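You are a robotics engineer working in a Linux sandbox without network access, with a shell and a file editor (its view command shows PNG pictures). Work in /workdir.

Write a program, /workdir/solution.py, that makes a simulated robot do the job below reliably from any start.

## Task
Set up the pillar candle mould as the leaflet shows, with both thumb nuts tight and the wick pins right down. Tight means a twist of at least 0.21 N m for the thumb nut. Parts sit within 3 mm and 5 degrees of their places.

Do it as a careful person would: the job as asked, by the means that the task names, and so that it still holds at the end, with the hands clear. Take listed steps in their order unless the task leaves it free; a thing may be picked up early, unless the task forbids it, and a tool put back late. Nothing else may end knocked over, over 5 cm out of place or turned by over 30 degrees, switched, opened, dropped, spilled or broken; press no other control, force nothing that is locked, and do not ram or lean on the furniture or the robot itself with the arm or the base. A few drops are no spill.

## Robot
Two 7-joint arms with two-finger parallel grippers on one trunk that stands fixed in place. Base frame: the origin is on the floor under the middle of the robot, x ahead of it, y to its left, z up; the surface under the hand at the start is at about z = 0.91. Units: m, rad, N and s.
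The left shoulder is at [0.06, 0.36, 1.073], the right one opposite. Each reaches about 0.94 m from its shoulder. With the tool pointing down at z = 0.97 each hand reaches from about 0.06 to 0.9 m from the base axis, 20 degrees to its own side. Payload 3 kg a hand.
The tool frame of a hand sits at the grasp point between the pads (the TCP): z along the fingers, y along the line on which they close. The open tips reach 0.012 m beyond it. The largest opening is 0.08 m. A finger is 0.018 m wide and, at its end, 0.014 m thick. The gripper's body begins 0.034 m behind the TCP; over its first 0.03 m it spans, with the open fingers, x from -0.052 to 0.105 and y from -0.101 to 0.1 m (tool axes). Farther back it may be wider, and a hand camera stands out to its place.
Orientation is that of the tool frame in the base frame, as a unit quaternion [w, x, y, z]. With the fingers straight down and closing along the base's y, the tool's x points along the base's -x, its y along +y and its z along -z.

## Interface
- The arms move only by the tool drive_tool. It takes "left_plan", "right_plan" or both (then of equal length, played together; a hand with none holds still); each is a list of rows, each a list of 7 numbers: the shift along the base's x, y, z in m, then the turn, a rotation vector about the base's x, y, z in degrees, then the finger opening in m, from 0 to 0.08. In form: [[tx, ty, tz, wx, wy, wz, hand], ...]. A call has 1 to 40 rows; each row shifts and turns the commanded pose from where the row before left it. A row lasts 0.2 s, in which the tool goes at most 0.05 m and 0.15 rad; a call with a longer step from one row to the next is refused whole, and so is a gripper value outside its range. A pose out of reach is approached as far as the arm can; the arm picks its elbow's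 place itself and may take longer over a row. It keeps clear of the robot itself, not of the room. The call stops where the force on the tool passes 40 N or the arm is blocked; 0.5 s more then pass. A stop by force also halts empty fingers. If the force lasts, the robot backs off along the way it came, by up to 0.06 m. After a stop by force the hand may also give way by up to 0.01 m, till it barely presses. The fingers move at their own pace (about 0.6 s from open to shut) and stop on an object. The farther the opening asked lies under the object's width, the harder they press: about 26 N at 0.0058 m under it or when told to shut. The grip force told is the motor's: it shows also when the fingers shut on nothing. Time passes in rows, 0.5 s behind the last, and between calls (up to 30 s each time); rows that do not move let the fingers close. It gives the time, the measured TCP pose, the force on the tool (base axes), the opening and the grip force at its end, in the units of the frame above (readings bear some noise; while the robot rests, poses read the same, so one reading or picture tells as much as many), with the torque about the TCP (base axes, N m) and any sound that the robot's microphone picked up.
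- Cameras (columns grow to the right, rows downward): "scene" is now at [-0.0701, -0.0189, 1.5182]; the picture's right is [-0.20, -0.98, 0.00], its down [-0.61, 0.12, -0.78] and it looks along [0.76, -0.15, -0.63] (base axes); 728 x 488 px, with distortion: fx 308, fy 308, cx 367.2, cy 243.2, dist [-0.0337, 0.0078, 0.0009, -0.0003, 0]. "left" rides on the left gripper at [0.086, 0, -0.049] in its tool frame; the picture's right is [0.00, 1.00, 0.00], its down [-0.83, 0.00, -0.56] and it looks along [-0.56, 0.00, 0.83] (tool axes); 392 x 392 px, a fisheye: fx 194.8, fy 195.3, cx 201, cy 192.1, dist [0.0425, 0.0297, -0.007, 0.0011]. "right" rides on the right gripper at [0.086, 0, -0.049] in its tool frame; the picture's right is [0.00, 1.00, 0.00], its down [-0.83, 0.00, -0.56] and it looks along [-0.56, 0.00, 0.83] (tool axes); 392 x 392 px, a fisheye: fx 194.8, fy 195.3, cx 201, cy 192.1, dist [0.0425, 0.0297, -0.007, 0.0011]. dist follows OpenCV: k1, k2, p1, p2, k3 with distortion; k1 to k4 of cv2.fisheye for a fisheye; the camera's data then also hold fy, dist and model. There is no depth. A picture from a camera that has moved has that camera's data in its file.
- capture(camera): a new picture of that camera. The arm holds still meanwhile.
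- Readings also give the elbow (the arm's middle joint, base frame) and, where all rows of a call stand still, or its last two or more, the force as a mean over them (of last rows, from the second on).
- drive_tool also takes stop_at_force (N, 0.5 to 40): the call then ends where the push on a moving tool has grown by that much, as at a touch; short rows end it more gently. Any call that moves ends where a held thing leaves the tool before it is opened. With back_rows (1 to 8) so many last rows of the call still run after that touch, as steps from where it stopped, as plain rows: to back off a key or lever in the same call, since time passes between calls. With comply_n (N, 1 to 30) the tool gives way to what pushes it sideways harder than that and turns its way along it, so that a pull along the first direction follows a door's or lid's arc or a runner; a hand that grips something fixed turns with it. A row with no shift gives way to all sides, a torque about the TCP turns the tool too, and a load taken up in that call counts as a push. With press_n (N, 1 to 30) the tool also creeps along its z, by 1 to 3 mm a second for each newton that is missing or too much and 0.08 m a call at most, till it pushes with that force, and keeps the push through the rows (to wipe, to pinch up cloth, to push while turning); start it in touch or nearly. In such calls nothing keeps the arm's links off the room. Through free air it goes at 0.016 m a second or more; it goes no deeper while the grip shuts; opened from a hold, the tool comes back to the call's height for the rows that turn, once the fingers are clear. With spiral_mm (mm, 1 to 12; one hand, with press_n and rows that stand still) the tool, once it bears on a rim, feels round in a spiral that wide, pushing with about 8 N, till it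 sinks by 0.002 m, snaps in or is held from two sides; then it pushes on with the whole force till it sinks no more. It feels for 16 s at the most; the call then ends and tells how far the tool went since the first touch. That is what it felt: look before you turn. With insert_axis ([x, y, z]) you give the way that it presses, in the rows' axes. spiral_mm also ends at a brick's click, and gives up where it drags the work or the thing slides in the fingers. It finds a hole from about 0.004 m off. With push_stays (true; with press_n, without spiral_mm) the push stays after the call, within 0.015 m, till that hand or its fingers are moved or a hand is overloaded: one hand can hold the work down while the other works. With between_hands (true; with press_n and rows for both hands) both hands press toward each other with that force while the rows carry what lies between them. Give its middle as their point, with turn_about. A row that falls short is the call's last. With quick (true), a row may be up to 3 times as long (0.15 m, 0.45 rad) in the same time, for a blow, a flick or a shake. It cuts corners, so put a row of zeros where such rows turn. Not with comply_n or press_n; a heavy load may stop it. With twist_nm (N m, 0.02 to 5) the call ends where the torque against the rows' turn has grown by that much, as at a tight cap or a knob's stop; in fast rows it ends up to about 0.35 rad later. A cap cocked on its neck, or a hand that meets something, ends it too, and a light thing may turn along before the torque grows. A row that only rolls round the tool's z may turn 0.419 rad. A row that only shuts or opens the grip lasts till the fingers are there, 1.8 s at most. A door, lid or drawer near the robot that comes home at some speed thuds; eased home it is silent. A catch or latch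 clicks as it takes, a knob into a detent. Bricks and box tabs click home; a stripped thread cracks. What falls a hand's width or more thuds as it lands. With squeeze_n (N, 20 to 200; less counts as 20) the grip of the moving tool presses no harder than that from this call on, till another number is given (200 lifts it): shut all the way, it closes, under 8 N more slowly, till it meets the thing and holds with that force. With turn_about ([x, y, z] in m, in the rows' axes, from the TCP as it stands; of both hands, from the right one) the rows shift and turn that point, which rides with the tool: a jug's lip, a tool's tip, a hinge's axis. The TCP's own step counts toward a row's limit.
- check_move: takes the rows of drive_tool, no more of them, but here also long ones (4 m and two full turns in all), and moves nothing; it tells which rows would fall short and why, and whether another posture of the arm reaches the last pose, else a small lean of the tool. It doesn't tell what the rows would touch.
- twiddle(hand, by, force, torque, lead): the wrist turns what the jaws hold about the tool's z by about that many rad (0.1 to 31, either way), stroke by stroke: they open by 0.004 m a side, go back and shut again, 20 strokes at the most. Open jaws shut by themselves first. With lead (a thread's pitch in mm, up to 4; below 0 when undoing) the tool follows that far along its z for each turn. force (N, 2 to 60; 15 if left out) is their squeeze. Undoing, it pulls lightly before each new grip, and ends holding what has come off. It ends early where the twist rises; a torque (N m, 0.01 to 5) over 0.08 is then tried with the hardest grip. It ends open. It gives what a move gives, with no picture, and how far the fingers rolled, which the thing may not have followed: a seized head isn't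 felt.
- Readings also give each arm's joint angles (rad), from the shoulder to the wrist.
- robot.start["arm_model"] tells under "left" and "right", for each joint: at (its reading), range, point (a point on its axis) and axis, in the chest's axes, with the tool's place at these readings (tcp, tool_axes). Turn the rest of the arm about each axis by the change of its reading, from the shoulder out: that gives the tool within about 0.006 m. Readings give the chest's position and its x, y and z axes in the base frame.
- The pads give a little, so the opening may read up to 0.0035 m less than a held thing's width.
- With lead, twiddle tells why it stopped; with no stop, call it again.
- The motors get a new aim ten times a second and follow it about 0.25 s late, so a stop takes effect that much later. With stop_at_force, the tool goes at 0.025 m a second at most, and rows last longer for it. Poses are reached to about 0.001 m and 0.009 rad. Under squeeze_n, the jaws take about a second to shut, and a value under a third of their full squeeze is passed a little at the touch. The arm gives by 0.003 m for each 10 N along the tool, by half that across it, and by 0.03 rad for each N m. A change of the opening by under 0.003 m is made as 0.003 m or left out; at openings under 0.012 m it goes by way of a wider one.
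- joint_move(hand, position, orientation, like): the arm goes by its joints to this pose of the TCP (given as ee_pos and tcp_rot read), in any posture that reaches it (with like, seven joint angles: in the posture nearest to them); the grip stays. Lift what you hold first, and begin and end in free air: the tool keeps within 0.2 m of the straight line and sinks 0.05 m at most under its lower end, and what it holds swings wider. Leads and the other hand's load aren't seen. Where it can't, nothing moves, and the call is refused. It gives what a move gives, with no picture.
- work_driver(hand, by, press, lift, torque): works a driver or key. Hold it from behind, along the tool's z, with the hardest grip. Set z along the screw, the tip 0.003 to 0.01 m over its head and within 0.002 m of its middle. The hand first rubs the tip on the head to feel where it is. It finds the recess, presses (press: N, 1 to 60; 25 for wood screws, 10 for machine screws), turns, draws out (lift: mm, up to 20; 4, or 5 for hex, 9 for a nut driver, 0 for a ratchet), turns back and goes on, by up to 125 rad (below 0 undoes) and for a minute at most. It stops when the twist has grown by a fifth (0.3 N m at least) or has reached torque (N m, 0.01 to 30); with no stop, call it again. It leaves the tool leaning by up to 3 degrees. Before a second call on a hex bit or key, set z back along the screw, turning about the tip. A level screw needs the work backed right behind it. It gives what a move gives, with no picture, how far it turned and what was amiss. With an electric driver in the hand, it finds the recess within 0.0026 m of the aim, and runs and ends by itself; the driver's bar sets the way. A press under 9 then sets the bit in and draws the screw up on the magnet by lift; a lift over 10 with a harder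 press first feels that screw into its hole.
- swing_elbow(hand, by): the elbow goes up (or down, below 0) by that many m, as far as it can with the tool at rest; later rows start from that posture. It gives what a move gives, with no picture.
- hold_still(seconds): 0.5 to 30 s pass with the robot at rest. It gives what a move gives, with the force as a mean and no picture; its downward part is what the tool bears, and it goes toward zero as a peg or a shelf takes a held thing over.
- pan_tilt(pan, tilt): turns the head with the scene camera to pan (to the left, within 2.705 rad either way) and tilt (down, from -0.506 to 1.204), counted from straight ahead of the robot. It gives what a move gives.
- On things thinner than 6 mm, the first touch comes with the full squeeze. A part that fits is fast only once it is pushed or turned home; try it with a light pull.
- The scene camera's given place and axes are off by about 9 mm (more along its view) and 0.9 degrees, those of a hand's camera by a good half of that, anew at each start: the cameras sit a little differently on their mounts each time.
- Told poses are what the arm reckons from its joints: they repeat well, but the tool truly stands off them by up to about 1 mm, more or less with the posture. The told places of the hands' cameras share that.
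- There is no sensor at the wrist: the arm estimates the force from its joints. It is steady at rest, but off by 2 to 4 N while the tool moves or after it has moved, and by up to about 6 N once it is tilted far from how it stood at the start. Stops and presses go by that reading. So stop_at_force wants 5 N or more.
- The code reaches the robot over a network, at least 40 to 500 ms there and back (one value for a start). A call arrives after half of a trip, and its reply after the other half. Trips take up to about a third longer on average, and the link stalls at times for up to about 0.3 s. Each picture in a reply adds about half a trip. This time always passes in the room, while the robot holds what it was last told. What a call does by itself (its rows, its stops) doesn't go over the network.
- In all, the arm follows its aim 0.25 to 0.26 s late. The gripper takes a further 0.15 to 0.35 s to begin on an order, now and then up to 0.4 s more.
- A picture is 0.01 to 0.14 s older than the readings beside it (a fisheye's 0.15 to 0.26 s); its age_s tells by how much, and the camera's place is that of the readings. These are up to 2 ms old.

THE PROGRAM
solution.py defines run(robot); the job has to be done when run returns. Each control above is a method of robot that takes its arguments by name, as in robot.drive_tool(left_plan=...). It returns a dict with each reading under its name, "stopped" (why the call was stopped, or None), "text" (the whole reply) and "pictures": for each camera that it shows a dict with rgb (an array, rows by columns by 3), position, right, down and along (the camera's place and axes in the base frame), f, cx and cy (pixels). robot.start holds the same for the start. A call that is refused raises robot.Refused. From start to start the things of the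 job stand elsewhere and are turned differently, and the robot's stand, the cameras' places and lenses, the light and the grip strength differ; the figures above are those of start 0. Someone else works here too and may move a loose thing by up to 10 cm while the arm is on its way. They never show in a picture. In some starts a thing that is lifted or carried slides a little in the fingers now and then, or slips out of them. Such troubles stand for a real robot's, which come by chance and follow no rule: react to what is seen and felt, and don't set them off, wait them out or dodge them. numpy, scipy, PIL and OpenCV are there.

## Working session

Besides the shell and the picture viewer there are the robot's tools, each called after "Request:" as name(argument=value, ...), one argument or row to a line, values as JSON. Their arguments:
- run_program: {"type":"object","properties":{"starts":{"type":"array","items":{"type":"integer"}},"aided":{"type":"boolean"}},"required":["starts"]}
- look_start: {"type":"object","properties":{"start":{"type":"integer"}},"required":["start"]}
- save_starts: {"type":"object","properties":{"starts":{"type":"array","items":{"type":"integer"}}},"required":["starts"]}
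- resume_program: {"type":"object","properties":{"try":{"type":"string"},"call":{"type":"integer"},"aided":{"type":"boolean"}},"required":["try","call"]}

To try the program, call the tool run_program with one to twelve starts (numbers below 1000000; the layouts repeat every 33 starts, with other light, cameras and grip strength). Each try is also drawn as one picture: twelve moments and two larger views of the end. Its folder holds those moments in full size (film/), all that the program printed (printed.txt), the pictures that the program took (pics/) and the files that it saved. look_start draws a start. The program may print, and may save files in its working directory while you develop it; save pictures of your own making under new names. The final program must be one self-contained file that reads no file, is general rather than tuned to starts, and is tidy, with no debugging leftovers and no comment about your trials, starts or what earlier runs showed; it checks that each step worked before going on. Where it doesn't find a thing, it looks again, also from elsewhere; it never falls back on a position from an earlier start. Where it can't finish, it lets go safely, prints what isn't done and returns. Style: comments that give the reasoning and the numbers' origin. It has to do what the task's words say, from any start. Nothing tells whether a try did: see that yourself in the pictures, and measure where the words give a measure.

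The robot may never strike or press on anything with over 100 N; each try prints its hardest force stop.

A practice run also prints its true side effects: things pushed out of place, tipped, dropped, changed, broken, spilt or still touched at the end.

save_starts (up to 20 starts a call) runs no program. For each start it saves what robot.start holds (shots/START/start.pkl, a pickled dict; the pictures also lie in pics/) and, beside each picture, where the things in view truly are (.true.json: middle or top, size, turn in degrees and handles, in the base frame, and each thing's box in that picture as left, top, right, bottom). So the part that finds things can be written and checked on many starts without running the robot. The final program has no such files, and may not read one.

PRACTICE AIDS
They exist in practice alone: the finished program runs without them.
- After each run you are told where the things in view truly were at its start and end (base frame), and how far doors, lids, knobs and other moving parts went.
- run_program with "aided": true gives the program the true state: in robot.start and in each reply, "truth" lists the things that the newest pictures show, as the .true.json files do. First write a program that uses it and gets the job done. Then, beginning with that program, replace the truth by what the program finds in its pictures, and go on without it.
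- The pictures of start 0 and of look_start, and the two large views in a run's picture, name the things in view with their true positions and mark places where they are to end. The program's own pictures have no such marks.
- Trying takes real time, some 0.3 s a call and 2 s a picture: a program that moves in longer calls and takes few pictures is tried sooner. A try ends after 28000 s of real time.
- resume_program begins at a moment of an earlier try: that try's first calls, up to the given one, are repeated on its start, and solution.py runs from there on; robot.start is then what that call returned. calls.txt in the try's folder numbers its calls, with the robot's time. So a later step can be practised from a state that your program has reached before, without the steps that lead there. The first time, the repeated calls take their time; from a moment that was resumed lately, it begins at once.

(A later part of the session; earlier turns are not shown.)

```bash
cd /workdir && cat src/30_motion.py src/40_bench.py
```

```text
# ---------------------------------------------------------------------------------------------
# Moving.  A pose is x, y, z, yaw, lean, roll; lean raises the camera's side of the hand.
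# ---------------------------------------------------------------------------------------------
SHOULDER = {"left": np.array([0.06, 0.36, 1.073]), "right": np.array([0.06, -0.36, 1.073])}
DOWN = np.diag([-1.0, 1.0, -1.0])                  # the tool's axes with the fingers straight down
UP, YAW = np.eye(6)[2:4]
YAW_RANGE = 152                                    # either way from middle_yaw; the last joint has 164
WRIST_REACH = 0.712                                # from the shoulder to the wrist, elbow nearly straight
LINK_RADIUS = 0.06
OVERHEAD = TABLE + STUD_HEIGHT + 0.015             # only the leaflet stands taller than this


def tool_axes(pose):
    return Rotation.from_euler("ZYX", pose[3:], degrees=True).as_matrix() @ DOWN


def middle_yaw(side, point):
    """The yaw at which the last joint is in the middle of its range: the hands sit at 45 degrees on it."""
    return heading(point[:3] - SHOULDER[side]) + (45 if side == "right" else -45)


def pose_of(side, point, axes):
    angles = Rotation.from_matrix(axes @ DOWN).as_euler("ZYX", degrees=True)
    middle = middle_yaw(side, point)
    return np.array([*point, middle + wrap(angles[0] - middle), *angles[1:]])


def wrist_of(side, pose, axes):
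    """The middle of the wrist's hinge, and its axis: 0.207 behind the TCP and 0.088 aside (arm model)."""
    back = pose[:3] - 0.207 * axes[:, 2]
    hinge = unit(np.cross(Z, back - SHOULDER[side]))
    return back - 0.088 * unit(np.cross(axes[:, 2], hinge)), hinge


def spare_reach(side, pose):
    return WRIST_REACH - np.linalg.norm(wrist_of(side, pose, tool_axes(pose))[0] - SHOULDER[side])


def wrist_allows(side, pose):
    """A strong lean takes from the last joint's range, and towards the shoulder it folds the hand onto the forearm."""
    inward = tool_axes(pose)[:, 2] @ unit((SHOULDER[side] - pose[:3]) * [1, 1, 0])
    outward_lean = np.degrees(np.arcsin(-inward))
    sideways = np.sqrt(max(pose[4] ** 2 - outward_lean ** 2, 0))
    return outward_lean > -42 and abs(pose[3] - middle_yaw(side, pose)) <= YAW_RANGE + 6 - max(sideways - 35, 0)


def hold_of(part, point, axes):
    """A part's place and axes in the frame of a tool at this point and with these axes."""
    return (part.p - point) @ axes, axes.T @ part.R


def drawn_in(side, pose, by):
    return pose + by * np.append(unit((SHOULDER[side] - pose[:3]) * [1, 1, 0]), [0, 0, 0])


def within_reach(side, pose):
    """The pose, drawn in towards the shoulder as far as the arm's length demands."""
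    for _ in range(3):
        pose = drawn_in(side, pose, max(-spare_reach(side, pose), 0))
    return pose


def load_box(part, hold):
    skin = part.moved(*hold).cloud()[:, :3]
    return tuple(np.stack([skin.min(0), skin.max(0)], 1).ravel())


def clearance(side, pose, boxes, balls):
    """The least gap between the room (balls, and the worktop) and the hand (boxes) or forearm."""
    axes, boxes = tool_axes(pose), np.array(boxes)
    centres, halves = (boxes[:, 1::2] + boxes[:, ::2]) / 2, (boxes[:, 1::2] - boxes[:, ::2]) / 2
    lows = pose[2] + centres @ axes[2] - halves @ abs(axes[2])
    gaps = [lows[:len(HAND_BODY)].min() - TABLE]
    balls = balls[balls[:, 2] + balls[:, 3] > lows.min()]      # what lies under the fingertips is not in the way
    near = balls[np.linalg.norm(balls[:, :2] - pose[:2], axis=1) < 0.2]
    if len(near):
        q = abs(((near[:, :3] - pose[:3]) @ axes)[:, None] - centres) - halves
        gaps.append(((np.linalg.norm(np.maximum(q, 0), axis=2) + np.minimum(q.max(2), 0)).min(1) - near[:, 3]).min())
    wrist, hinge = wrist_of(side, pose, axes)
    inward, back = unit(SHOULDER[side] - wrist), pose[:3] - 0.207 * axes[:, 2]
    links = np.array([back, (back + wrist) / 2] + [wrist + a * inward + b * hinge for a in (0, 0.08, 0.16) for b in (-0.06, 0, 0.06)])
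    gaps.append(links[:, 2].min() - LINK_RADIUS - TABLE)
    high = balls[balls[:, 2] > links[:, 2].min() - LINK_RADIUS - 0.03]
    if len(high):
        gaps.append(np.linalg.norm(high[:, None, :3] - links, axis=2).min() - LINK_RADIUS)
    return min(gaps)


def steps_between(start, end, stride, degrees=7.5):
    """Poses after start up to end; a row may go 0.05 m and 8.6 degrees."""
    count = int(np.ceil(max(np.linalg.norm((end - start)[:3]) / stride, np.linalg.norm((end - start)[3:]) / degrees, 1)))
    return list(np.linspace(start, end, count + 1)[1:])


class Mishap(Exception):
    """A step did not go as meant: it is time to look where everything is."""

    def __init__(self, what, lost=None):
        super().__init__(what)
        self.lost = lost           # the part, if any, that may be anywhere now


class GiveUp(Exception):
    """The job cannot go on."""


class Arm:
    def __init__(self, robot, side):
        self.robot, self.side = robot, side
        self.mount = np.zeros(6)                   # the camera's offset from its told seat; found by fit
        self.held, self.hold = None, None          # the part in the fingers; its place and axes in the tool frame
        self.read(robot.start)
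        self.aim, self.opening = self.pose, float(np.clip(self.width, 0, 0.08))

    def read(self, reply):
        w, *xyz = reply[f"{self.side}_tcp_rot"]
        self.pose = pose_of(self.side, np.array(reply[f"{self.side}_ee_pos"]), Rotation.from_quat([*xyz, w]).as_matrix())
        self.width, self.twist = reply[f"{self.side}_width"], reply[f"{self.side}_wrist_torque"][2]
        if self.held:
            self.carry(tool_axes(self.pose))

    def carry(self, axes):
        self.held.p, self.held.R = self.pose[:3] + axes @ self.hold[0], axes @ self.hold[1]

    def boxes(self):
        """The hand with what it holds."""
        if not self.held:
            return HAND_BODY + finger_boxes(self.opening)
        return HAND_BODY + finger_boxes(self.width) + [load_box(self.held, self.hold)]

    def follow(self, poses, opening=None, degrees=8.4, **options):
        """Drive through poses, a row each where that is allowed.  False where the robot stopped or fell short."""
        self.opening = self.opening if opening is None else float(opening)
        poses = [p for a, b in zip([self.aim] + poses, poses) for p in steps_between(a, b, 0.049, degrees)]
        for first in range(0, len(poses), 40):
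            chain = [self.aim] + poses[first:first + 40]
            rows = [[*(b - a)[:3], *Rotation.from_matrix(tool_axes(b) @ tool_axes(a).T).as_rotvec(degrees=True), self.opening]
                    for a, b in zip(chain, chain[1:])]
            reply = self.robot.drive_tool(**{f"{self.side}_plan": np.round(rows, 6).tolist()}, **options)
            self.read(reply)
            short = bool(reply["stopped"]) or "out of reach" in reply["text"]
            self.aim = self.pose if short else chain[-1]       # the robot, too, takes up again from where it stands
            if self.held and (self.width < self.held.width - 0.007 or "left the tool" in reply["text"]):
                part, self.held = self.held, None
                raise Mishap(f"the {part.name} slipped out of the fingers", part)
            if short:
                return False
        return True

    def go(self, pose, stride=0.04, rest=0, opening=None, **options):
        return self.follow(steps_between(self.aim, pose, stride) + [pose] * rest, opening, **options)

    def fingers(self, opening, **options):
        """The first row lasts until the fingers are there; the others let them settle."""
        self.follow([self.aim] * 3, opening, **options)

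    def feel(self, pose, stride, force):
        """Go to pose unless something is in the way.  The force is only an estimate, so a first stop may be false."""
        return any(self.go(pose, stride, rest=2, stop_at_force=force) or np.linalg.norm((self.pose - pose)[:3]) < 0.002 for _ in range(2))

    def spin(self, degrees, rest=0):
        """Turn about the tool's own axis, which a row may do by 24 degrees."""
        self.follow([self.aim + degrees * YAW] * (1 + rest), degrees=23)

    def settle(self, pose):
        """Friction in the joints leaves the tool up to 1 mm and half a degree short: aim past the pose."""
        for _ in range(4):
            miss = pose - self.pose
            if np.linalg.norm(miss[:3]) < 0.00035 and np.linalg.norm(miss[3:]) < 0.2:
                break
            self.go(self.aim + (0.7 if np.linalg.norm(miss[:3]) < 0.001 else 1.0) * miss, stride=0.01, rest=2)

    def look(self):
        """A picture; the last move has to have ended at rest, as the picture is up to 0.26 s old."""
        view = View(self.robot.capture(camera=self.side)["pictures"][self.side], self.pose[:3], self.width, self.mount)
        if self.held:
            self.carry(view.tool)
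        return view

    def travel(self, pose, balls, opening=None):
        """Up, across and down to pose, by the lowest of a few routes that is clear."""
        def lowest(at):
            return min(np.array(np.meshgrid(b[0:2], b[2:4], b[4:6])).reshape(3, -1).T.dot(tool_axes(at)[2]).min() for b in boxes)

        def leg(corners, stride):
            return [within_reach(self.side, p) for a, b in zip(corners, corners[1:]) if abs(b - a).max() > 1e-4
                    for p in steps_between(a, b, stride)]

        def margin(corners):
            return min(clearance(self.side, p, boxes, balls) for p in leg(corners, 0.035) + corners[-1:])

        boxes, routes = self.boxes(), []
        base = max(OVERHEAD - min(lowest(self.aim), lowest(pose)), min(self.aim[2], pose[2]))
        for height in base + np.array([0, 0.04, 0.08]):
            start, end = (within_reach(self.side, np.array([*p[:2], max(p[2], height), *p[3:]])) for p in (self.aim, pose))
            # Drawn in towards the shoulder, the hand is off the leaflet and can turn whatever its lean.
            routes += [[start, drawn_in(self.side, start, by), drawn_in(self.side, end, by), end] for by in (0, 0.06, 0.12, 0.2)]
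        route = next((r for r in routes if margin(r) > 0.01), None) or max(routes, key=margin)
        up, down = (leg(ends, 0.025) for ends in ([self.aim, np.array([*self.aim[:2], *route[0][2:]])],
                                                  [np.array([*pose[:2], *route[-1][2:]]), pose]))
        # The arm follows a row late, so a row's rest keeps it from cutting the corners.
        if up and not self.follow(up + up[-1:]):
            raise Mishap("the hand was stopped on its way up")
        self.follow(leg(route, 0.04) + route[-1:] * 2 + down + [pose] * 2, opening)
        if np.linalg.norm((self.pose - pose)[:3]) > 0.015:
            raise Mishap("the hand did not get where it was sent")


# ---------------------------------------------------------------------------------------------
# Knowing where everything is
# ---------------------------------------------------------------------------------------------
# Viewpoints 0.26 m over the worktop.  They face all ways, which shows up the cameras' offsets.
LOOKOUTS = {"left": [(0.58, 0.10, 1.18, -110, 10, 0), (0.70, 0.10, 1.17, -195, 30, 0)],
            "right": [(0.60, -0.42, 1.18, 0, 0, 0), (0.63, -0.20, 1.18, 5, 0, 0), (0.58, 0.0, 1.18, 20, 0, 0),
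                      (0.62, 0.0, 1.17, 120, 15, 0), (0.68, 0.0, 1.17, 205, 30, 0), (0.74, -0.20, 1.17, 190, 30, 0),
                      (0.72, -0.42, 1.17, 175, 30, 0)]}
MORE_LOOKOUTS = [(0.55, -0.50, 1.14, 90, 25, 0), (0.72, -0.45, 1.14, 90, 20, 0), (0.55, -0.25, 1.14, 90, 25, 0),
                 (0.70, -0.18, 1.14, -60, 20, 0), (0.55, 0.0, 1.14, -60, 25, 0), (0.68, 0.02, 1.14, -60, 20, 0)]
# The left hand waits high up and ahead: drawn back, its elbow would swing out towards the wall.
PARK = {"left": np.array([0.46, 0.34, 1.42, -40, 0, 0.0]), "right": np.array([0.36, -0.42, 1.24, 40, 0, 0.0])}
FOUND = 0.66                                       # a look-alike has at most half to two thirds of a part's outline
SEEN = 0.5                                         # a part is where it was thought if this share of it shows
GONE = 0.3                                         # chance alone finds up to this share


def motions_of(thing):
    return SLIDE_AND_TURN if thing.has_heading else SLIDE


def refined(views, thing, scene, reaches=(6, 4, 2.5, 2), motions=None):
    """A copy of a thing, fitted to the views amid the rest of the scene."""
    copy, lying_pin = thing.moved(thing.p), thing.kind == "pin" and thing.tilt > 80 and motions is None
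    motions = SLIDE if lying_pin else motions_of(thing) if motions is None else motions
    fit(views, [([copy], motions)], [other for other in scene if other is not thing] + [copy], reaches)
    if lying_pin:
        turn_to_shaft(views, copy, 12)
    return copy


def joint_support(things):
    return sum(thing.support * thing.sighted for thing in things) / max(sum(thing.sighted for thing in things), 1)


def doubt(thing):
    """The share of its outline that was not found, plus what chance may have done for a short outline."""
    return 1 - thing.support + 1 / np.sqrt(thing.sighted + 1)


def settle_on(wanted, options, known):
    """Let wanted things become the best of the options that show well and are no other thing; give those."""
    found = []
    for option in sorted(options, key=doubt):
        thing = next((t for t in wanted if t.size == option.size and t not in found), None)
        alike = found + [other for other in known if other.kind == option.kind]
        if thing and option.support > FOUND and all(np.linalg.norm(option.middle - other.middle) > 0.02 for other in alike):
            thing.become(option)
            found.append(thing)
    note('identify', wanted[0].name, ' '.join(f'{o.support:.2f}/{o.sighted:.0f}t{o.tilt:.0f}' + '*' * any(o.p is t.p for t in found) for o in sorted(options, key=doubt)[:len(wanted) + 3]))
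    return found


def resting_options(views, wanted, grid, known, tilts):
    """Fitted guesses at the wanted things (all of one colour), resting on the worktop at these tilts."""
    guesses = [thing.resting(np.eye(3)) for thing in wanted if 0 in tilts]     # it may have dropped straight down
    for tilt in tilts:
        pattern = wanted[len(wanted) // 2].resting(turn(X, tilt))
        for _, guess in seek(views, pattern, grid, known, 2 * len(wanted) + 1):
            if guess.kind == "tube":               # told apart by their width alone
                guesses += [tube.centred(guess.middle).resting(guess.R) for tube in wanted]
            elif guess.kind == "pin":
                turn_to_shaft(views, guess, 180)
                guesses.append(guess)
            else:                                  # the two ends of the plate differ, and those of a lying part
                guesses += [guess.centred(guess.middle, turn(Z, yaw) @ guess.R)
                            for yaw in ((0, 180) if guess.kind == "plate" or tilt == 90 else (0,))]
< truncated lines 278-290 >
...[0] > TABLE - 0.004]


class Bench:
    """The arms, and all that is known of the things on the worktop."""

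    def __init__(self, robot):
        self.arms = {side: Arm(robot, side) for side in SHOULDER}
        self.hand = self.arms["right"]             # the one that assembles
        self.busy = self.hand                      # the one that moved last
        self.plate, self.bar, self.holder, self.leaflet = (Thing(kind) for kind in ("plate", "bar", "holder", "leaflet"))
        self.cones, self.tubes = ([Thing(kind, size) for size in SIZES] for kind in ("cone", "tube"))
        self.nuts, self.pins = [Thing("nut") for _ in STUD_AT], [Thing("pin") for _ in SIZES]
        self.order = self.cones + self.tubes + [self.bar] + self.nuts + self.pins      # the leaflet's
        for parts, height in ((self.cones, CONE_SEAT), (self.tubes, TUBE_SEAT), (self.pins, PIN_SEAT)):
            for part, size in zip(parts, SIZES):
                part.seat = np.array([POCKET_AT[size], 0, height])
        self.bar.seat = np.array([0, 0, BAR_SEAT])
        for nut, x in zip(self.nuts, STUD_AT):
            nut.seat = np.array([x, 0, NUT_SEAT + THREAD])
        self.scene = []                            # everything whose place is known
        self.stack = [self.plate]                  # the plate and what has been put on it
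        self.grid = Map()

    def balls(self, without=()):
        return np.vstack([thing.cloud() for thing in self.scene if thing not in without])

    def loose(self):
        return [part for part in self.order if part in self.scene and part not in self.stack and part.kind != "pin"]

    def seated(self, part):
        return part.moved(self.plate.world(part.seat), self.plate.R)

    def add_to_stack(self, part):
        part.become(self.seated(part))
        self.stack.append(part)
        if part.kind in ("cone", "pin"):           # it hides the rim of its hole
            (self.plate if part.kind == "cone" else self.bar).rims.pop(part.seat[0], None)

    def forget(self, thing):
        self.scene = [other for other in self.scene if other is not thing]
        self.stack = [other for other in self.stack if other is not thing or other is self.plate]

    def park(self, arm):
        if np.linalg.norm((arm.aim - PARK[arm.side])[:3]) > 0.02:
            arm.travel(PARK[arm.side], self.balls([arm.held]))

    def use(self, arm):
        """The arms take turns over the worktop."""
        if arm is not self.busy:
            self.park(self.busy)
            self.busy = arm

    @staticmethod
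    def tour(arm, poses):
        """Pictures from poses that lie so high that nothing needs to be known of the things."""
        views = []
        for pose in poses:
            arm.go(np.array(pose, float), rest=2, opening=0.08)
            views.append(arm.look())
        return views

    def look_from(self, arm, poses):
        """Pictures from the poses, raised as far as the things demand and drawn in as far as the arm does."""
        self.use(arm)
        views, balls = [], self.balls()
        for wish in np.array(poses, float):
            for pose in (within_reach(arm.side, wish + rise * UP) for rise in (0, 0.03, 0.06, 0.1, 0.14)):
                if clearance(arm.side, pose, HAND_BODY + finger_boxes(0.08), balls) > 0.015:
                    arm.travel(pose, balls, 0.08)
                    views.append(arm.look())
                    break
        return views

    def look_round(self, arm, point, height):
        """Four pictures of a place, from all round."""
        point = np.append(point[:2], height)
        return self.look_from(arm, [(*point, middle_yaw(arm.side, point) + yaw, lean, 0)
                                    for yaw, lean in ((135, 20), (55, 10), (-25, -10), (-115, 15))])

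    def survey(self):
        """Find every thing, and with them the true seats of both hand cameras."""
        left, right = self.arms["left"], self.arms["right"]
        mounts = [left.mount, right.mount]
        views = [View(arm.robot.start["pictures"][arm.side], arm.pose[:3], arm.width, arm.mount) for arm in (left, right)]
        views += self.tour(left, LOOKOUTS["left"])
        left.go(PARK["left"])
        views += self.tour(right, LOOKOUTS["right"])
        marks = []
        for thing in self.cones + [self.bar, self.holder]:     # bold colours show even through a cm of error
            marks += [guess for score, guess in seek(views, thing, self.grid, marks) if score > 0.4]
        fit(views, [([mark], motions_of(mark)) for mark in marks], marks, (14, 10, 7, 5, 3, 2), mounts)
        self.grid.find_top(views)
        self.find_all(views, self.grid)
        if self.missing():
            views += self.tour(right, MORE_LOOKOUTS)
            self.find_all(views, self.grid)
        if self.missing():
            raise GiveUp(f"I cannot find the {self.missing()}")
        views += self.look_round(right, self.plate.p, OVERHEAD + 0.025)                # it takes every part
        parts = [thing for thing in self.scene if thing is not self.leaflet]
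        fit(views, [([thing], motions_of(thing)) for thing in parts], self.scene, (4, 3, 2, 2), mounts)
        note('mounts', left.mount, right.mount)

    def missing(self):
        things = [self.leaflet, self.holder, self.plate] + self.order
        return ", ".join(thing.name for thing in things if thing not in self.scene)

    def find_all(self, views, grid, fallen=False):
        """Add to the scene whatever is missing from it and shows in the views."""
        if self.leaflet not in self.scene and (leaflet := find_leaflet(views)):
            self.leaflet.become(leaflet)
            self.scene.append(self.leaflet)
        for things in [[cone] for cone in self.cones] + [[self.bar], [self.holder], [self.plate], self.nuts, self.tubes, self.pins]:
            if wanted := [thing for thing in things if thing not in self.scene]:
                kind = things[0].kind
                tilts = (0,) * (kind != "pin") + FALLEN.get(kind, ()) * fallen
                options = resting_options(views, wanted, grid, self.scene, tilts)
                if kind == "pin" and self.holder in self.scene:
                    pins = [Thing("pin", None, self.holder.world(foot), self.holder.R @ turn(Z, 90)) for foot in PINS_IN_HOLDER]
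                    options += [refined(views, pin, self.scene) for pin in pins]
                self.scene += settle_on(wanted, options, self.scene)
            for part in things:
                if fallen and part in self.order and part not in self.scene:
                    self.find_perched(views, grid, part)

    def find_perched(self, views, grid, part):
        """A part that is not on the worktop may have fallen onto its own seat, or else onto the other things."""
        seat = self.seated(part)
        on_seat = refined(views, seat, self.scene, (3, 2, 2), SLIDE)
        rivals = [thing for thing in self.scene if thing not in self.stack or thing.kind == part.kind]
        options = perched_options(views, part, grid, self.scene, rivals) + [refined(views, seat, self.scene, motions=ANY_MOTION)]
        self.scene += settle_on([part], [option for option in options if option.sighted > 50], self.scene)
        # A fit that is free to tilt always does a little better than the truth.
        enough = max(SEEN, part.support - 0.15) if part in self.scene else SEEN
        note('seat?', part.name, on_seat.support, on_seat.sighted, (on_seat.p - seat.p) * 1000, enough)
        if on_seat.support > enough and on_seat.sighted > 50 and np.linalg.norm(on_seat.p - seat.p) < 0.002:
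            self.scene += [part] * (part not in self.scene)
            self.add_to_stack(part)

    def find_again(self, arm):
        """Look about, first round the hand and then everywhere, for whatever is not where it was thought."""
        views, stack_found = [], False
        for poses in (None, LOOKOUTS["right"], MORE_LOOKOUTS):
            views += self.look_from(self.hand, poses) if poses else self.look_round(arm, arm.pose, 1.13)
            if stack_found := self.find_stack(views):
                self.review(views)
                unknown = [part for part in self.order if part not in self.scene]
                self.find_all(views, self.grid, fallen=True)
                for part in unknown:
                    views += self.look_closer(part) if part in self.scene else []
                if not self.missing():
                    return
        raise GiveUp(f"I cannot find the {self.missing() if stack_found else 'plate'}")

    def look_closer(self, part):
        """How a part lies, and whether it is that part at all, shows only from close by.  Gives the pictures."""
        arm = self.arms["right" if np.linalg.norm(part.middle - SHOULDER["right"]) < 0.85 else "left"]
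        views = self.look_round(arm, part.middle, part.heights()[1] + 0.04)
        as_thought, (x, y, _) = refined(views, part, self.scene), part.middle
        self.forget(part)
        self.find_all(views, Map((x - 0.1, x + 0.1, y - 0.1, y + 0.1)), fallen=True)
        note('closer', part.name, as_thought.support, as_thought.sighted, part.middle, part.tilt)
        if part not in self.scene and as_thought.support > (GONE + SEEN) / 2:
            part.become(as_thought)
            self.scene.append(part)
        return views

    def review(self, views):
        """Forget the things that the views should show but do not, and correct the places of the loose ones."""
        for thing in [thing for thing in self.scene if thing is not self.leaflet and not self.is_pinned(thing)]:
            on_seat = thing in self.stack
            copy = refined(views, thing, self.scene, (4, 2.5, 2), LIFT if on_seat else None)
            if copy.sighted > 30 and copy.support < (GONE if on_seat else SEEN):
                note('gone', thing.name, copy.support, copy.sighted)
                self.forget(thing)
            elif copy.support > FOUND and copy.sighted > 50 and not on_seat:
                thing.become(copy)

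    def is_pinned(self, thing):
        """The plate, and a part on it that a later one holds in place, can only move with the whole stack."""
        later = {"cone": "tube", "tube": "bar", "bar": "nut"}.get(thing.kind)
        return thing is self.plate or (thing in self.stack and any(
            other.kind == later and other.size in (None, thing.size) for other in self.stack))

    def fitted_stack(self, views, copies, leaders, reaches):
        """Fit copies of the stack's parts as one body, going by the leaders; give them and their support."""
        others = [thing for thing in self.scene if thing not in self.stack]
        leaders = [copies[self.stack.index(leader)] for leader in leaders]
        before = leaders[0].moved(leaders[0].p)
        fit(views, [(leaders, SLIDE_AND_TURN)], others + copies, reaches)
        return [copy if copy in leaders else copy.carried(before, leaders[0]) for copy in copies], joint_support(leaders)

    def find_stack(self, views):
        """Find the plate with all that is on it: where it was, or else from where its boldest part shows."""
        anchor = self.bar if self.bar in self.stack else self.stack[:2][-1]
        guesses = [anchor]
        for attempt in range(2):
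            copies, support = max((self.fitted_stack(views, [thing.carried(anchor, guess) for thing in self.stack], self.stack, (9, 6, 4, 2.5, 2))
                                   for guess in guesses), key=lambda result: result[1])
            note('find stack', support, (copies[0].p - self.plate.p) * 1000, heading((copies[0].R @ self.plate.R.T)[:, 0]))
            if support > SEEN:
                for thing, copy in zip(self.stack, copies):
                    thing.become(copy)
                return True
            if not attempt and sum(copy.sighted for copy in copies) < 30:              # it is out of sight
                return True
            guesses = [guess.centred(guess.middle, turn(Z, yaw) @ guess.R) for _, guess in seek(views, anchor, self.grid, [], 2)
                       for yaw in ((0, 180) if anchor.has_heading else range(-48, 49, 8))]
            guesses = [guess for guess in guesses if guess.R[:, 0] @ anchor.R[:, 0] > 0]
        return False

    def sight_stack(self, view, part):
        """Bring the stack's place up to date for work on a part.  Seen from the hand's present posture, the arm's errors cancel."""
        leaders = [self.bar] if part.kind == "pin" else self.stack             # a pin has to meet the bar, and that has play
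        for reaches in ((6, 4, 2.5, 2), (20, 12, 7, 4, 2)):
            copies, support = self.fitted_stack([view], [thing.moved(thing.p) for thing in self.stack], leaders, reaches)
            note('stack', (copies[0].p - self.plate.p)[:2] * 1000, heading((copies[0].R @ self.plate.R.T)[:, 0]), support, sum(c.sighted for c in copies))
            if support > 0.45:
                for thing, copy in zip(self.stack, copies):
                    thing.become(copy)
                return
        if sum(copy.sighted for copy in copies) > 30:
            raise Mishap("the plate is not where it was")

    def free_places(self, part, pattern):
        """Copies of the pattern on bare worktop, for a part: first those that are far from all else and easy to reach."""
        others = [thing for thing in self.scene if thing is not part]
        taken = np.zeros_like(self.grid.top)
        for thing in others:
            cells = np.round((thing.cloud()[:, :2] - self.grid.xy[0, 0]) / CELL).astype(np.int32)
            cv2.fillConvexPoly(taken, cv2.convexHull(cells), 1)
        gap = CELL * cv2.distanceTransform(1 - taken, cv2.DIST_L2, 5)
        gap = np.minimum(gap, self.grid.distance(self.plate) - 0.03)               # the hand has to work there
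        # No further right or back than the things have shown the worktop to be flat; 1 cm in from its edges.
        flat = self.grid.top & (self.grid.xy[..., 1] > min(thing.p[1] for thing in others)) & (self.grid.xy[..., 0] < self.leaflet.p[0] - 0.02)
        gap = np.minimum(gap, 3 * (CELL * cv2.distanceTransform(flat.astype(np.uint8), cv2.DIST_L2, 5) - 0.01))
        spots, options = self.grid.xy[::8, ::8].reshape(-1, 2), []
        for yaw in range(0, 1 if not pattern.has_heading else 360 if pattern.kind == "pin" else 180, 15):
            skin = pattern.centred(np.zeros(3), turn(Z, yaw) @ pattern.R).cloud()[::3, :2]
            least = sample(gap.astype(np.float32), (spots[:, None] + skin - self.grid.xy[0, 0]) / CELL).min(1)
            far = np.linalg.norm(spots - SHOULDER["right"][:2], axis=1)
            merit = np.minimum(least, 0.05) - 0.3 * np.maximum(far - 0.72, 0) - 0.03 * np.linalg.norm(spots - part.p[:2], axis=1)
            options += [(m, spot, yaw) for m, spot, room in zip(merit, spots, least) if room > 0.008]
        return (pattern.centred(np.append(spot, pattern.middle[2]), turn(Z, yaw) @ pattern.R)
                for _, spot, yaw in sorted(options, key=lambda option: -option[0]))
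```

```bash
cd /workdir && cat src/50_plan.py; cat dev/build.sh dev/wrap.py dev/fault.py dev/rec.sh dev/sub.py
```

```text
# ---------------------------------------------------------------------------------------------
# Choosing grasps
# ---------------------------------------------------------------------------------------------
class Grip(NamedTuple):
    tips: float        # the fingertips' height over the part's foot
    squeeze: float     # N
    leans: tuple       # for fitting it, best first; 10 shows the camera a little more of the seat
    entry: float       # how high over its seat the foot first meets what it has to pass


GRIPS = {"cone": Grip(0.0072, 20, (10, 0, 20, -10, 30), PLATE_HEIGHT - CONE_SEAT),     # tips just over the plate
         "tube": Grip(0.057, 30, (10, 0, 20, -10, 30, -20), CONE_HEIGHT - FLANGE_HEIGHT),   # palm just over the rim
         "bar": Grip(0.002, 40, (10, 0, 20, -10), STUD_HEIGHT - BAR_SEAT),
         "nut": Grip(0.002, 30, (0, 10, -10), STUD_HEIGHT - NUT_SEAT - THREAD),
         "pin": Grip(PIN_SHAFT + 0.0015, 30, (10, 0, -10, 20, -20), PIN_SHAFT)}
FERRY_LEANS = (10, 0, 20, 30, -10, -20, 35, 40, 45, 50, 55)      # leaning outwards lengthens the reach
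FALLEN_LEANS = (45, 40, 35, 30, 20, 10, 0, -10, -20, -25, -30)   # as far as the worktop may let the hand lean
SKEWS = ((0,), (10, -10), (20, -20), (35, -35), (50, -50))       # the closing pads turn a lying part square
ROOMY = 0.010          # more clearance than this is no better
SNUG = 0.002           # with less, it pays to make room first
TIGHT = -0.002         # the least that will do: the hand's boxes are 2 to 4 mm larger than the hand


def opening_for(part, wide):
    """Wide to take a part up, as its place is less sure then; barely open to let go among its neighbours."""
    return min(part.width + (0.015 if part.kind == "pin" and part.tilt < 25 else 0.022) * (1 if wide else 0.5), 0.08)


def stands(part):
    """Upright on the worktop or, for a pin, in its holder."""
    return part.tilt < 5 and part.p[2] < TABLE + (0.008 if part.kind == "pin" else 0.002)


class Grasp(NamedTuple):
    room: float        # the hand's clearance
    side: str
    pose: np.ndarray
    hold: tuple


def grasp_pose(part, yaw, lean, along=0.0):
    """The pose that holds a part, along its length by so much, with the fingertips at their height."""
    dip = 0.012 * np.cos(np.radians(lean)) + 0.009 * abs(np.sin(np.radians(lean)))
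    point = part.middle + along * part.R[:, 2 if part.solids[0].round else 0]
    if part.tilt > 25:
        return np.array([*point[:2], max(point[2], part.heights()[0] + 0.0015 + dip), yaw, lean, 0])
    if lean > 42:      # at full stretch, hold it with the ends of the pads
        point = point + (0.008 if part.kind == "tube" else 0.003) * turn(Z, yaw) @ X
    return np.array([*point[:2], point[2] - part.solids[0].centre[2] + GRIPS[part.kind].tips + dip, yaw, lean, 0])


def gripped(part, point, axes):
    """A copy of a part as the closing pads leave it: midway between them and, if it lies, square to them."""
    across, axis = axes[:, 1], part.R[:, 2]
    lies = part.solids[0].round and 25 < part.tilt < 155
    swing = turn(Z, heading(axis - across * (axis @ across)) - heading(axis)) if lies else np.eye(3)
    offset = swing @ (part.middle - point)
    return part.centred(point + offset - across * (offset @ across), swing @ part.R)


def put_pose(side, hold, place, yaw):
    """The pose at about this yaw that brings a part, so held, to a place; it may be turned where that does not show."""
    axes = place.R @ hold[1].T
    off = yaw - heading(np.cross(axes[:, 1], Z))
    axes = turn(Z, 180 * round(off / 180) if place.has_heading else off) @ axes
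    pose = pose_of(side, place.centred(place.middle, axes @ hold[1]).p - axes @ hold[0], axes)
    pose[3] = yaw + wrap(pose[3] - yaw)
    return pose


def yaws_at(side, point, along=None):
    """The yaws that the last joint allows at a point: all round, or the two along a direction."""
    middle = middle_yaw(side, point)
    if along is None:
        return middle + np.arange(-YAW_RANGE, YAW_RANGE + 1, 4.0)
    return middle + wrap(heading(along) - middle + np.array([0, 180]))


def ranked(side, part, poses, hold_at, balls, opening, rise):
    """The grasps at those poses that are within reach and have room, the best first.

    The way straight up counts too, which at full stretch goes on a slant towards the shoulder.
    """
    boxes, options = HAND_BODY + finger_boxes(opening), []
    balls = balls[np.linalg.norm(balls[:, :2] - poses[0][:2], axis=1) < 0.45]
    for pose in poses:
        spare = min(spare_reach(side, pose), spare_reach(side, pose + rise * UP))
        new = all((abs(pose - failed) > [0.01, 0.01, 0.01, 25, 4, 4]).any() for failed in part.failed)
        if new and spare > 0 and wrist_allows(side, pose):
            bonus = 0.1 * min(spare, 0.03) - 1e-5 * abs(pose[3] - middle_yaw(side, pose))
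            options.append((min(clearance(side, pose, boxes, balls), ROOMY), bonus, pose))
    checked = []
    for room, bonus, pose in sorted(options, key=lambda option: -option[0] - option[1]):
        while checked and checked[0][0] >= room + bonus:
            yield checked.pop(0)[1]
        if room >= TIGHT:
            hold = hold_at(pose)
            for height in (0.02, 0.04, 0.065, 0.09, 0.12):
                lifted = within_reach(side, pose + height * UP)
                room = min(room, clearance(side, lifted, boxes, balls))
                if height > 0.05 and np.linalg.norm(lifted[:2] - pose[:2]) > 0.002:
                    room = min(room, clearance(side, lifted, boxes + [load_box(part, hold)], balls) + 0.004)
            if room >= TIGHT:
                checked = sorted(checked + [(room + bonus, Grasp(room, side, pose, hold))], key=lambda option: -option[0])
    yield from (grasp for _, grasp in checked)


def takes(side, part, lean, balls, along=0.0, skew=0):
    """The grasps that pick a part up.

    The fingers close level, across the bar and square (but for skew) to the axis of a tilted part.  On
    a pin in the holder they close along the holder, which is the way it leans there, and so set it upright.
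    """
    def hold_at(pose):
        return hold_of(gripped(part, pose[:3], tool_axes(pose)), pose[:3], tool_axes(pose))

    opening = opening_for(part, True)
    tilted = part.solids[0].round and part.has_heading
    direction = part.R[:, 2] if tilted else part.R[:, 0] if part.kind in ("bar", "pin") else None
    poses = [grasp_pose(part, yaw + skew, lean, along) for yaw in yaws_at(side, part.middle, direction)]
    if part.tilt > 25:     # the hand must not meet the part itself
        poses = [pose for pose in poses if clearance(side, pose, HAND_BODY + finger_boxes(opening - 0.004), part.cloud()) > 0]
    return ranked(side, part, poses, hold_at, balls, opening, 0.05 if part.kind == "pin" else 0.02) if poses else iter(())


def best_put(side, hold, place, balls, rise):
    """The best grasp that brings a part, so held, to a place, or None.

    A pin can swing in the fingers along the hand's x.  With that along the bar, its tip cannot miss the bar.
    """
    if place.has_heading:
        yaws = yaws_at(side, place.middle, np.cross(place.R @ hold[1][1], Z))[:1 if place.kind == "pin" else 2]
    else:
        yaws = yaws_at(side, place.middle, place.R[:, 0] if place.kind == "pin" and abs(hold[1][2, 2]) > 0.9 else None)
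    poses = [put_pose(side, hold, place, yaw) for yaw in yaws]
    return next(ranked(side, place, poses, lambda pose: hold, balls, opening_for(place, False), rise), None)


def usual_put(place, lean, balls):
    """The same for the right hand at a part's seat, with the part held in the usual way."""
    pose = grasp_pose(place, heading(place.R[:, 0]), lean)
    return best_put("right", hold_of(place, pose[:3], tool_axes(pose)), place, balls, GRIPS[place.kind].entry + 0.003)


def in_the_way(thing, grasp, opening, margin):
    """Whether the hand would come within margin of a thing, at a grasp or on its way up from it."""
    balls, boxes = thing.cloud() + [0, 0, 0, margin], HAND_BODY + finger_boxes(opening)
    return any(clearance(grasp.side, grasp.pose + rise * UP, boxes, balls) < min(grasp.room, 0) for rise in (0, 0.03, 0.06))


def best_of(options):
    """Of (room, ...) options, best first: a later one has to win by 1 mm for each place further down."""
    best, best_merit = None, -np.inf
    for rank, option in enumerate(options):
        if ROOMY - 0.001 * rank <= best_merit:
            break
        if option and option[0] - 0.001 * rank > best_merit:
            best, best_merit = option, option[0] - 0.001 * rank
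    return best


def direct_plan(part, seated, balls):
    """(room, take, put) for the right hand to fit a part in one go, or None."""
    def option(lean):
        plans = [(take, best_put("right", take.hold, seated, balls, GRIPS[part.kind].entry + 0.003))
                 for take in islice(takes("right", part, lean, balls), 1 if stands(part) else 2)]
        return max(((min(take.room, put.room), take, put) for take, put in plans if put), key=lambda plan: plan[0], default=None)

    return best_of(map(option, GRIPS[part.kind].leans if part.tilt < 25 else FALLEN_LEANS))


def any_grasp(part, balls):
    """(room, take, how the part is let go) to move a part about on the worktop with either hand, or None."""
    sides = sorted(SHOULDER, key=lambda side: np.linalg.norm(part.p - SHOULDER[side]))
    if part.kind == "pin" or (part.tilt > 25 and part.solids[0].round):
        return righting(sides, part, balls)
    if part.kind == "bar":
        ways = [(lean, along) for along in (0, 0.03, -0.03, 0.06, -0.06) for lean in (10, 0)]
    else:
        ways = [(lean, 0.0) for lean in FERRY_LEANS]
    options = [(abs(lean - 10) + 600 * abs(along), next(takes(side, part, lean, balls, along), None))
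               for side in sides for lean, along in ways]
    take = best_of(take for _, take in sorted(options, key=lambda option: option[0]) if take)
    return take and (take.room, take, part.resting(np.eye(3)))


def turned_down(part, hold, goal):
    """(cost, part) for the lean in which to let a held part go on the worktop with its tilt nearest to goal.

    Where the hand would touch first, a light part may drop by 12 mm; a millimetre of that costs a degree.
    """
    options = []
    for lean in np.arange(-55, 66, 2.5):
        pose = np.array([*part.middle, 0, lean, 0])
        place = part.resting(tool_axes(pose) @ hold[1])
        pose[:3] = place.p - tool_axes(pose) @ hold[0]
        fingers = min(pose[2] + np.dot(corner, tool_axes(pose)[2]) for corner in ((0.009, 0, 0.012), (-0.009, 0, 0.012)))
        drop = max(0.005 - clearance("right", pose, HAND_BODY, np.zeros((0, 4))), TABLE + 0.002 - fingers, 0)
        if drop < (0.002 if part.kind == "tube" else 0.012):
            options.append((abs(place.tilt - goal) + 1000 * drop + 0.02 * abs(lean), place.moved(place.p + drop * Z)))
    return min(options, key=lambda option: option[0], default=(np.inf, None))


def righting(sides, part, balls):
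    """Like any_grasp, for a fallen part: the hand leans one way to take it and the other way to let it go.

    That turns it by up to 90 degrees, so one that is upside down goes onto its side first.  A pin
    cannot stand, and is laid down.
    """
    alongs = (0.025, -0.025) if part.kind == "tube" else (0.0,)                # a tube is held near its future top
    options = []
    for skews in SKEWS:
        for side, along, lean, skew in product(sides, alongs, FALLEN_LEANS, skews):
            for take in islice(takes(side, part, lean, balls, along, skew), 2):
                goal = FALLEN["pin"][0] if part.kind == "pin" else 180 if along < 0 else 0
                cost, place = turned_down(part, take.hold, goal)
                options.append((cost + 2000 * max(0.004 - take.room, 0), take, place))
        if any(cost < np.inf and take.room > SNUG for cost, take, _ in options):
            break
    cost, take, place = min(options, key=lambda option: option[0], default=(np.inf, None, None))
    return (take.room, take, place) if cost < np.inf else None
#!/bin/bash
# build.sh            practice build;  build.sh "KINDS=..;DROPS=..;SKIP_CLAMP=..;LAST=0" with drops
cd /workdir
if [ -z "$1" ]; then cat src/*.py dev/wrap.py > solution.py; else (cat src/*.py dev/wrap.py; echo "$1"; cat dev/fault.py) > solution.py; fi
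python3 -c "import solution"


# ---- practice wrapper (not part of the final program) ----
import pickle, time, traceback
_run = run
class _Rec:
    def __init__(s, robot): s.r = robot; s.start = robot.start; s.Refused = robot.Refused; s.log = [('start', {}, robot.start)]; s.t = 0; s.truth = robot.start.get('truth', [])
    def __getattr__(s, name):
        def call(**kw):
            o = getattr(s.r, name)(**kw); s.log.append((name, kw, o)); s.t = o.get('t', s.t)
            if name == 'capture': s.truth = o.get('truth', [])
            if o.get('stopped') or 'out of reach' in o.get('text', ''): note('stop', str(o.get('stopped'))[:60], 'REACH' if 'out of reach' in o['text'] else '')
            return o
        return call
_REC = None; _NOTES = []
def note(*a):
    _NOTES.append(f'{_REC.t:6.1f} #{len(_REC.log)-1} ' + ' '.join(np.array2string(x, precision=4, suppress_small=True, separator=',').replace(' ', '') if isinstance(x, np.ndarray) else f'{x:.4g}' if isinstance(x, float) else str(x) for x in a))
def run(robot):
    global _REC
    _REC = _Rec(robot)
    try: _run(_REC)
    except Exception: note(traceback.format_exc()); print(traceback.format_exc()[-600:])
    finally:
        if type(robot).__name__ != 'Fake':
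            pickle.dump(_REC.log, open('log.pkl', 'wb')); open('notes.txt', 'w').write('\n'.join(_NOTES) + '\n')

# ---- practice only: let go of parts in mid-carry, to exercise the recovery ----
_JOB = []
_init = Job.__init__
def _job_init(s, robot):
    _init(s, robot); _JOB.append(s)
    s.rng = np.random.default_rng(int(robot.start['pictures']['left']['rgb'].sum()))
    pool = [p for p in s.order if p.kind in KINDS]
    s.to_drop = [pool[k] for k in s.rng.choice(len(pool), min(DROPS, len(pool)), replace=False)]
    if LAST: s.order_end = LAST
Job.__init__ = _job_init
if SKIP_CLAMP:
    def _clamp(s): s.twists = [1, 1]
    Job.clamp = _clamp
_fit_part = Job.fit_part
def _fp(s, part):
    if s.order.index(part) > max(s.order.index(p) for p in s.dropped + s.to_drop): raise GiveUp('practice over')
    _fit_part(s, part)
Job.dropped = []
Job.fit_part = _fp
_getattr = _Rec.__getattr__
def _faulty(s, name):
    call = _getattr(s, name)
    def drive(**kw):
        job = _JOB[0]; arm = job.busy; key = arm.side + '_plan'; rows = kw.get(key, [])
        if arm.held in job.to_drop and len(rows) > 4 and len(kw) == 1 and (job.rng.random() < 0.4 or abs(np.sum(rows, 0)[:2]).max() > 0.03):
            part = arm.held; job.to_drop.remove(part); job.dropped = job.dropped + [part]
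            k = int(job.rng.integers(1, max(len(rows) - 4, 2)))
            call(**{key: rows[:k] + [r[:6] + [min(part.width + 0.012, 0.08)] for r in rows[k:k + 4]]})
            reply = dict(call(**{key: [[0] * 7] * 2}))
            reply['stopped'] = 'the held thing left the tool'; reply['text'] += reply['stopped']
            note('DROP', part.name, k, len(rows), np.array(reply[arm.side + '_ee_pos']))
            return reply
        return call(**kw)
    return drive if name == 'drive_tool' else call
_Rec.__getattr__ = _faulty
for r in "$@"; do echo == $r; sed -n '/DROP/,$p' runs/$r/notes.txt | grep -v " stack \[\|sight\|hold\|held\| stop \|PLACED\|grip\|seat?\|find stack\|short 10[01]" | cut -c1-125 | awk '{$1=""; print}'; done
def sub(f,a,b):
    f='src/'+f+'.py'; s=open(f).read(); assert s.count(a)==1,(f,a,s.count(a)); open(f,'w').write(s.replace(a,b))
```

```bash
cd /workdir && sed -n 20,112p src/20_vision.py; sed -n 66,86p src/40_bench.py
```

```text
    """A hand camera's picture with its pose.  mount (shift, turn) corrects the camera's seat."""

    def __init__(self, picture, tcp, opening, mount):
        self.focal = np.array([picture["f"], picture["fy"]])
        self.centre = np.array([picture["cx"], picture["cy"]])
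        self.dist, self.mount = np.array(picture["dist"]), mount
        u, _, vt = np.linalg.svd(np.array([picture["right"], picture["down"], picture["along"]]).T)
        self.told_axes = u @ vt                    # told with one decimal more than the tool's turn
        self.tcp, self.tool = np.array(tcp), self.told_axes @ CAMERA_AXES.T
        self.clear = self.mask(picture["rgb"].shape[:2], opening)
        rgb = picture["rgb"].astype(np.float32) + 4          # the offset calms the hue of dark pixels
        self.rgb = cv2.GaussianBlur(rgb / self.white(rgb), (0, 0), 0.6)
        self.maps = {}

    @property
    def eye(self):
        return self.tcp + self.tool @ CAMERA_PLACE + self.told_axes @ self.mount[:3]

    @property
    def axes(self):
        return self.told_axes @ Rotation.from_rotvec(self.mount[3:]).as_matrix()

    def project(self, points):
        """OpenCV's fisheye model."""
        q = (np.asarray(points) - self.eye) @ self.axes
        off = np.hypot(q[..., 0], q[..., 1]) + 1e-12
        angle = np.arctan2(off, q[..., 2])
        bent = angle * np.polyval([*self.dist[::-1], 1], np.minimum(angle, 1.5) ** 2)
        return (q[..., :2] * (bent / off)[..., None] * self.focal + self.centre).astype(np.float32)

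    def mask(self, shape, opening):
        """1 where the picture shows the room: inside the lens's circle and off the hand itself."""
        clear = np.zeros(shape, np.uint8)
        cv2.circle(clear, tuple(int(c) for c in self.centre), int(1.08 * self.focal[0]), 1, -1)
        strips = [(-0.024, 0.024, y, y + 0.02, -0.06, -0.034) for y in np.arange(-0.11, 0.1, 0.02)]
        for box in strips + finger_boxes(opening):
            corners = np.stack(np.meshgrid(box[0:2], box[2:4], box[4:6]), -1).reshape(-1, 3)
            hull = cv2.convexHull(self.project(self.tcp + corners @ self.tool.T).round().astype(np.int32))
            cv2.fillConvexPoly(clear, hull, 0)
            if box in strips:
                left, top, width, height = cv2.boundingRect(hull)
                clear[max(top + height // 2, 0):, max(left, 0):max(left + width, 0)] = 0
        return cv2.erode(clear, np.ones((7, 7), np.uint8), borderValue=0).astype(np.float32)

    def white(self, rgb):
        """The worktop's colour, which fills most of what lies below the hand."""
        grid = np.stack(np.meshgrid(np.arange(0.52, 0.84, 0.008), np.arange(-0.54, 0.15, 0.008), TABLE), -1)[:, :, 0]
        pixels = self.project(grid)
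        weight = sample(self.clear, pixels) / np.linalg.norm(grid - self.eye, axis=-1) ** 2
        colours, weight = sample(rgb, pixels)[weight > 0], weight[weight > 0]
        if len(colours) < 50:
            return np.percentile(rgb[self.clear > 0], 60, axis=0).astype(np.float32)
        pale = colours.min(1) > 0.7 * colours.max(1)
        order = np.argsort(colours.sum(1))
        rank = np.cumsum((weight * (pale + 1e-3))[order])
        return np.median(colours[order][(rank > 0.4 * rank[-1]) & (rank < 0.8 * rank[-1]) & (pale[order] | (pale.sum() < 20))], 0)

    def likeness(self, colour):
        """For each pixel, 0 to 1: how well its hue, taken against the worktop's, suits a kind of part."""
        if colour not in self.maps:
            log = np.log(cv2.GaussianBlur(self.rgb, (0, 0), 0.7))
            red, blue, light = log[..., 0] - log[..., 1], log[..., 2] - log[..., 1], log.mean(2)
            warm = ramp(red, -0.02, 0.06) * ramp(red, 0.55, 0.4)
            self.maps = {
                "red": ramp(red, 0.45, 0.7),
                "yellow": warm * ramp(blue, -0.55, -0.85),
                "blue": ramp(blue, 0.33, 0.48),
                "nut": warm * ramp(blue, -0.22, -0.5),
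                "holder": ramp(red, 0.1, 0.17) * ramp(red, 0.45, 0.35) * ramp(blue, -0.18, -0.28) * ramp(blue, -0.65, -0.5),
                "bar": ramp(red, -0.2, -0.35) * ramp(blue, -0.03, -0.13),
                "tube": ramp(blue - red, 0.06, 0.3) * ramp(blue, 0.45, 0.3) * ramp(blue, -0.05, 0.03),
                "pin": ramp(light, -0.6, -0.95) * ramp(abs(red) + abs(blue), 0.45, 0.25)}
        return self.maps[colour]


def sample(image, pixels, how=cv2.INTER_LINEAR):
    """The image's values at an (n, m, 2) array of pixel places; 0 outside."""
    return cv2.remap(image, pixels.astype(np.float32), None, how)


def match_edges(view, things, scene, reach):
    """Seek the things' outlines in a picture, up to reach pixels to either side of where they should be.

    Gives for each outline point in sight: whose it is, the point, the pixels that it moves per
    metre, how many pixels away the edge lies, and whether there is an edge at all.
    """
    eye, parts = view.eye, []
    for index, thing in enumerate(things):
        away = np.linalg.norm(thing.middle - eye)
        if away < 0.55:                            # beyond that a pixel spans 3 mm
            outline = thing.outline(eye, 3 * away / view.focal[0])
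            parts.append((np.full(len(outline[0]), index), *outline))
    if not sum(len(part[0]) for part in parts):
                guesses.append(guess)
            else:                                  # the two ends of the plate differ, and those of a lying part
                guesses += [guess.centred(guess.middle, turn(Z, yaw) @ guess.R)
                            for yaw in ((0, 180) if guess.kind == "plate" or tilt == 90 else (0,))]
    return [refined(views, guess, known, (7, 4, 2.5, 2)) for guess in guesses]


def perched_options(views, part, grid, known, rivals):
    """Fitted guesses at a part that rests on other things, at any height and tilt, away from its rivals."""
    spots = [spot for height in np.arange(0.008, 0.15, 0.012)
             for spot in seek(views, part.centred(np.array([0, 0, TABLE + height]), np.eye(3)), grid, rivals, 2)]
    tilts = (25, 50, 90, 135) if part.solids[0].round else (15,)
    turns = [np.eye(3), turn(X, 180)] + [turn(turn(Z, yaw) @ X, tilt) for tilt in tilts for yaw in range(0, 360, 45)]
    options = [refined(views, guess.centred(guess.middle, R @ guess.R), known, (9, 6, 4), ANY_MOTION)
               for _, guess in sorted(spots, key=lambda spot: -spot[0])[:4] for R in turns]
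    options = [refined(views, option, known, (4, 2.5, 2, 2), ANY_MOTION) for option in sorted(options, key=doubt)[:12]]
    return [option for option in options if option.heights()[0] > TABLE - 0.004]


class Bench:
    """The arms, and all that is known of the things on the worktop."""
```

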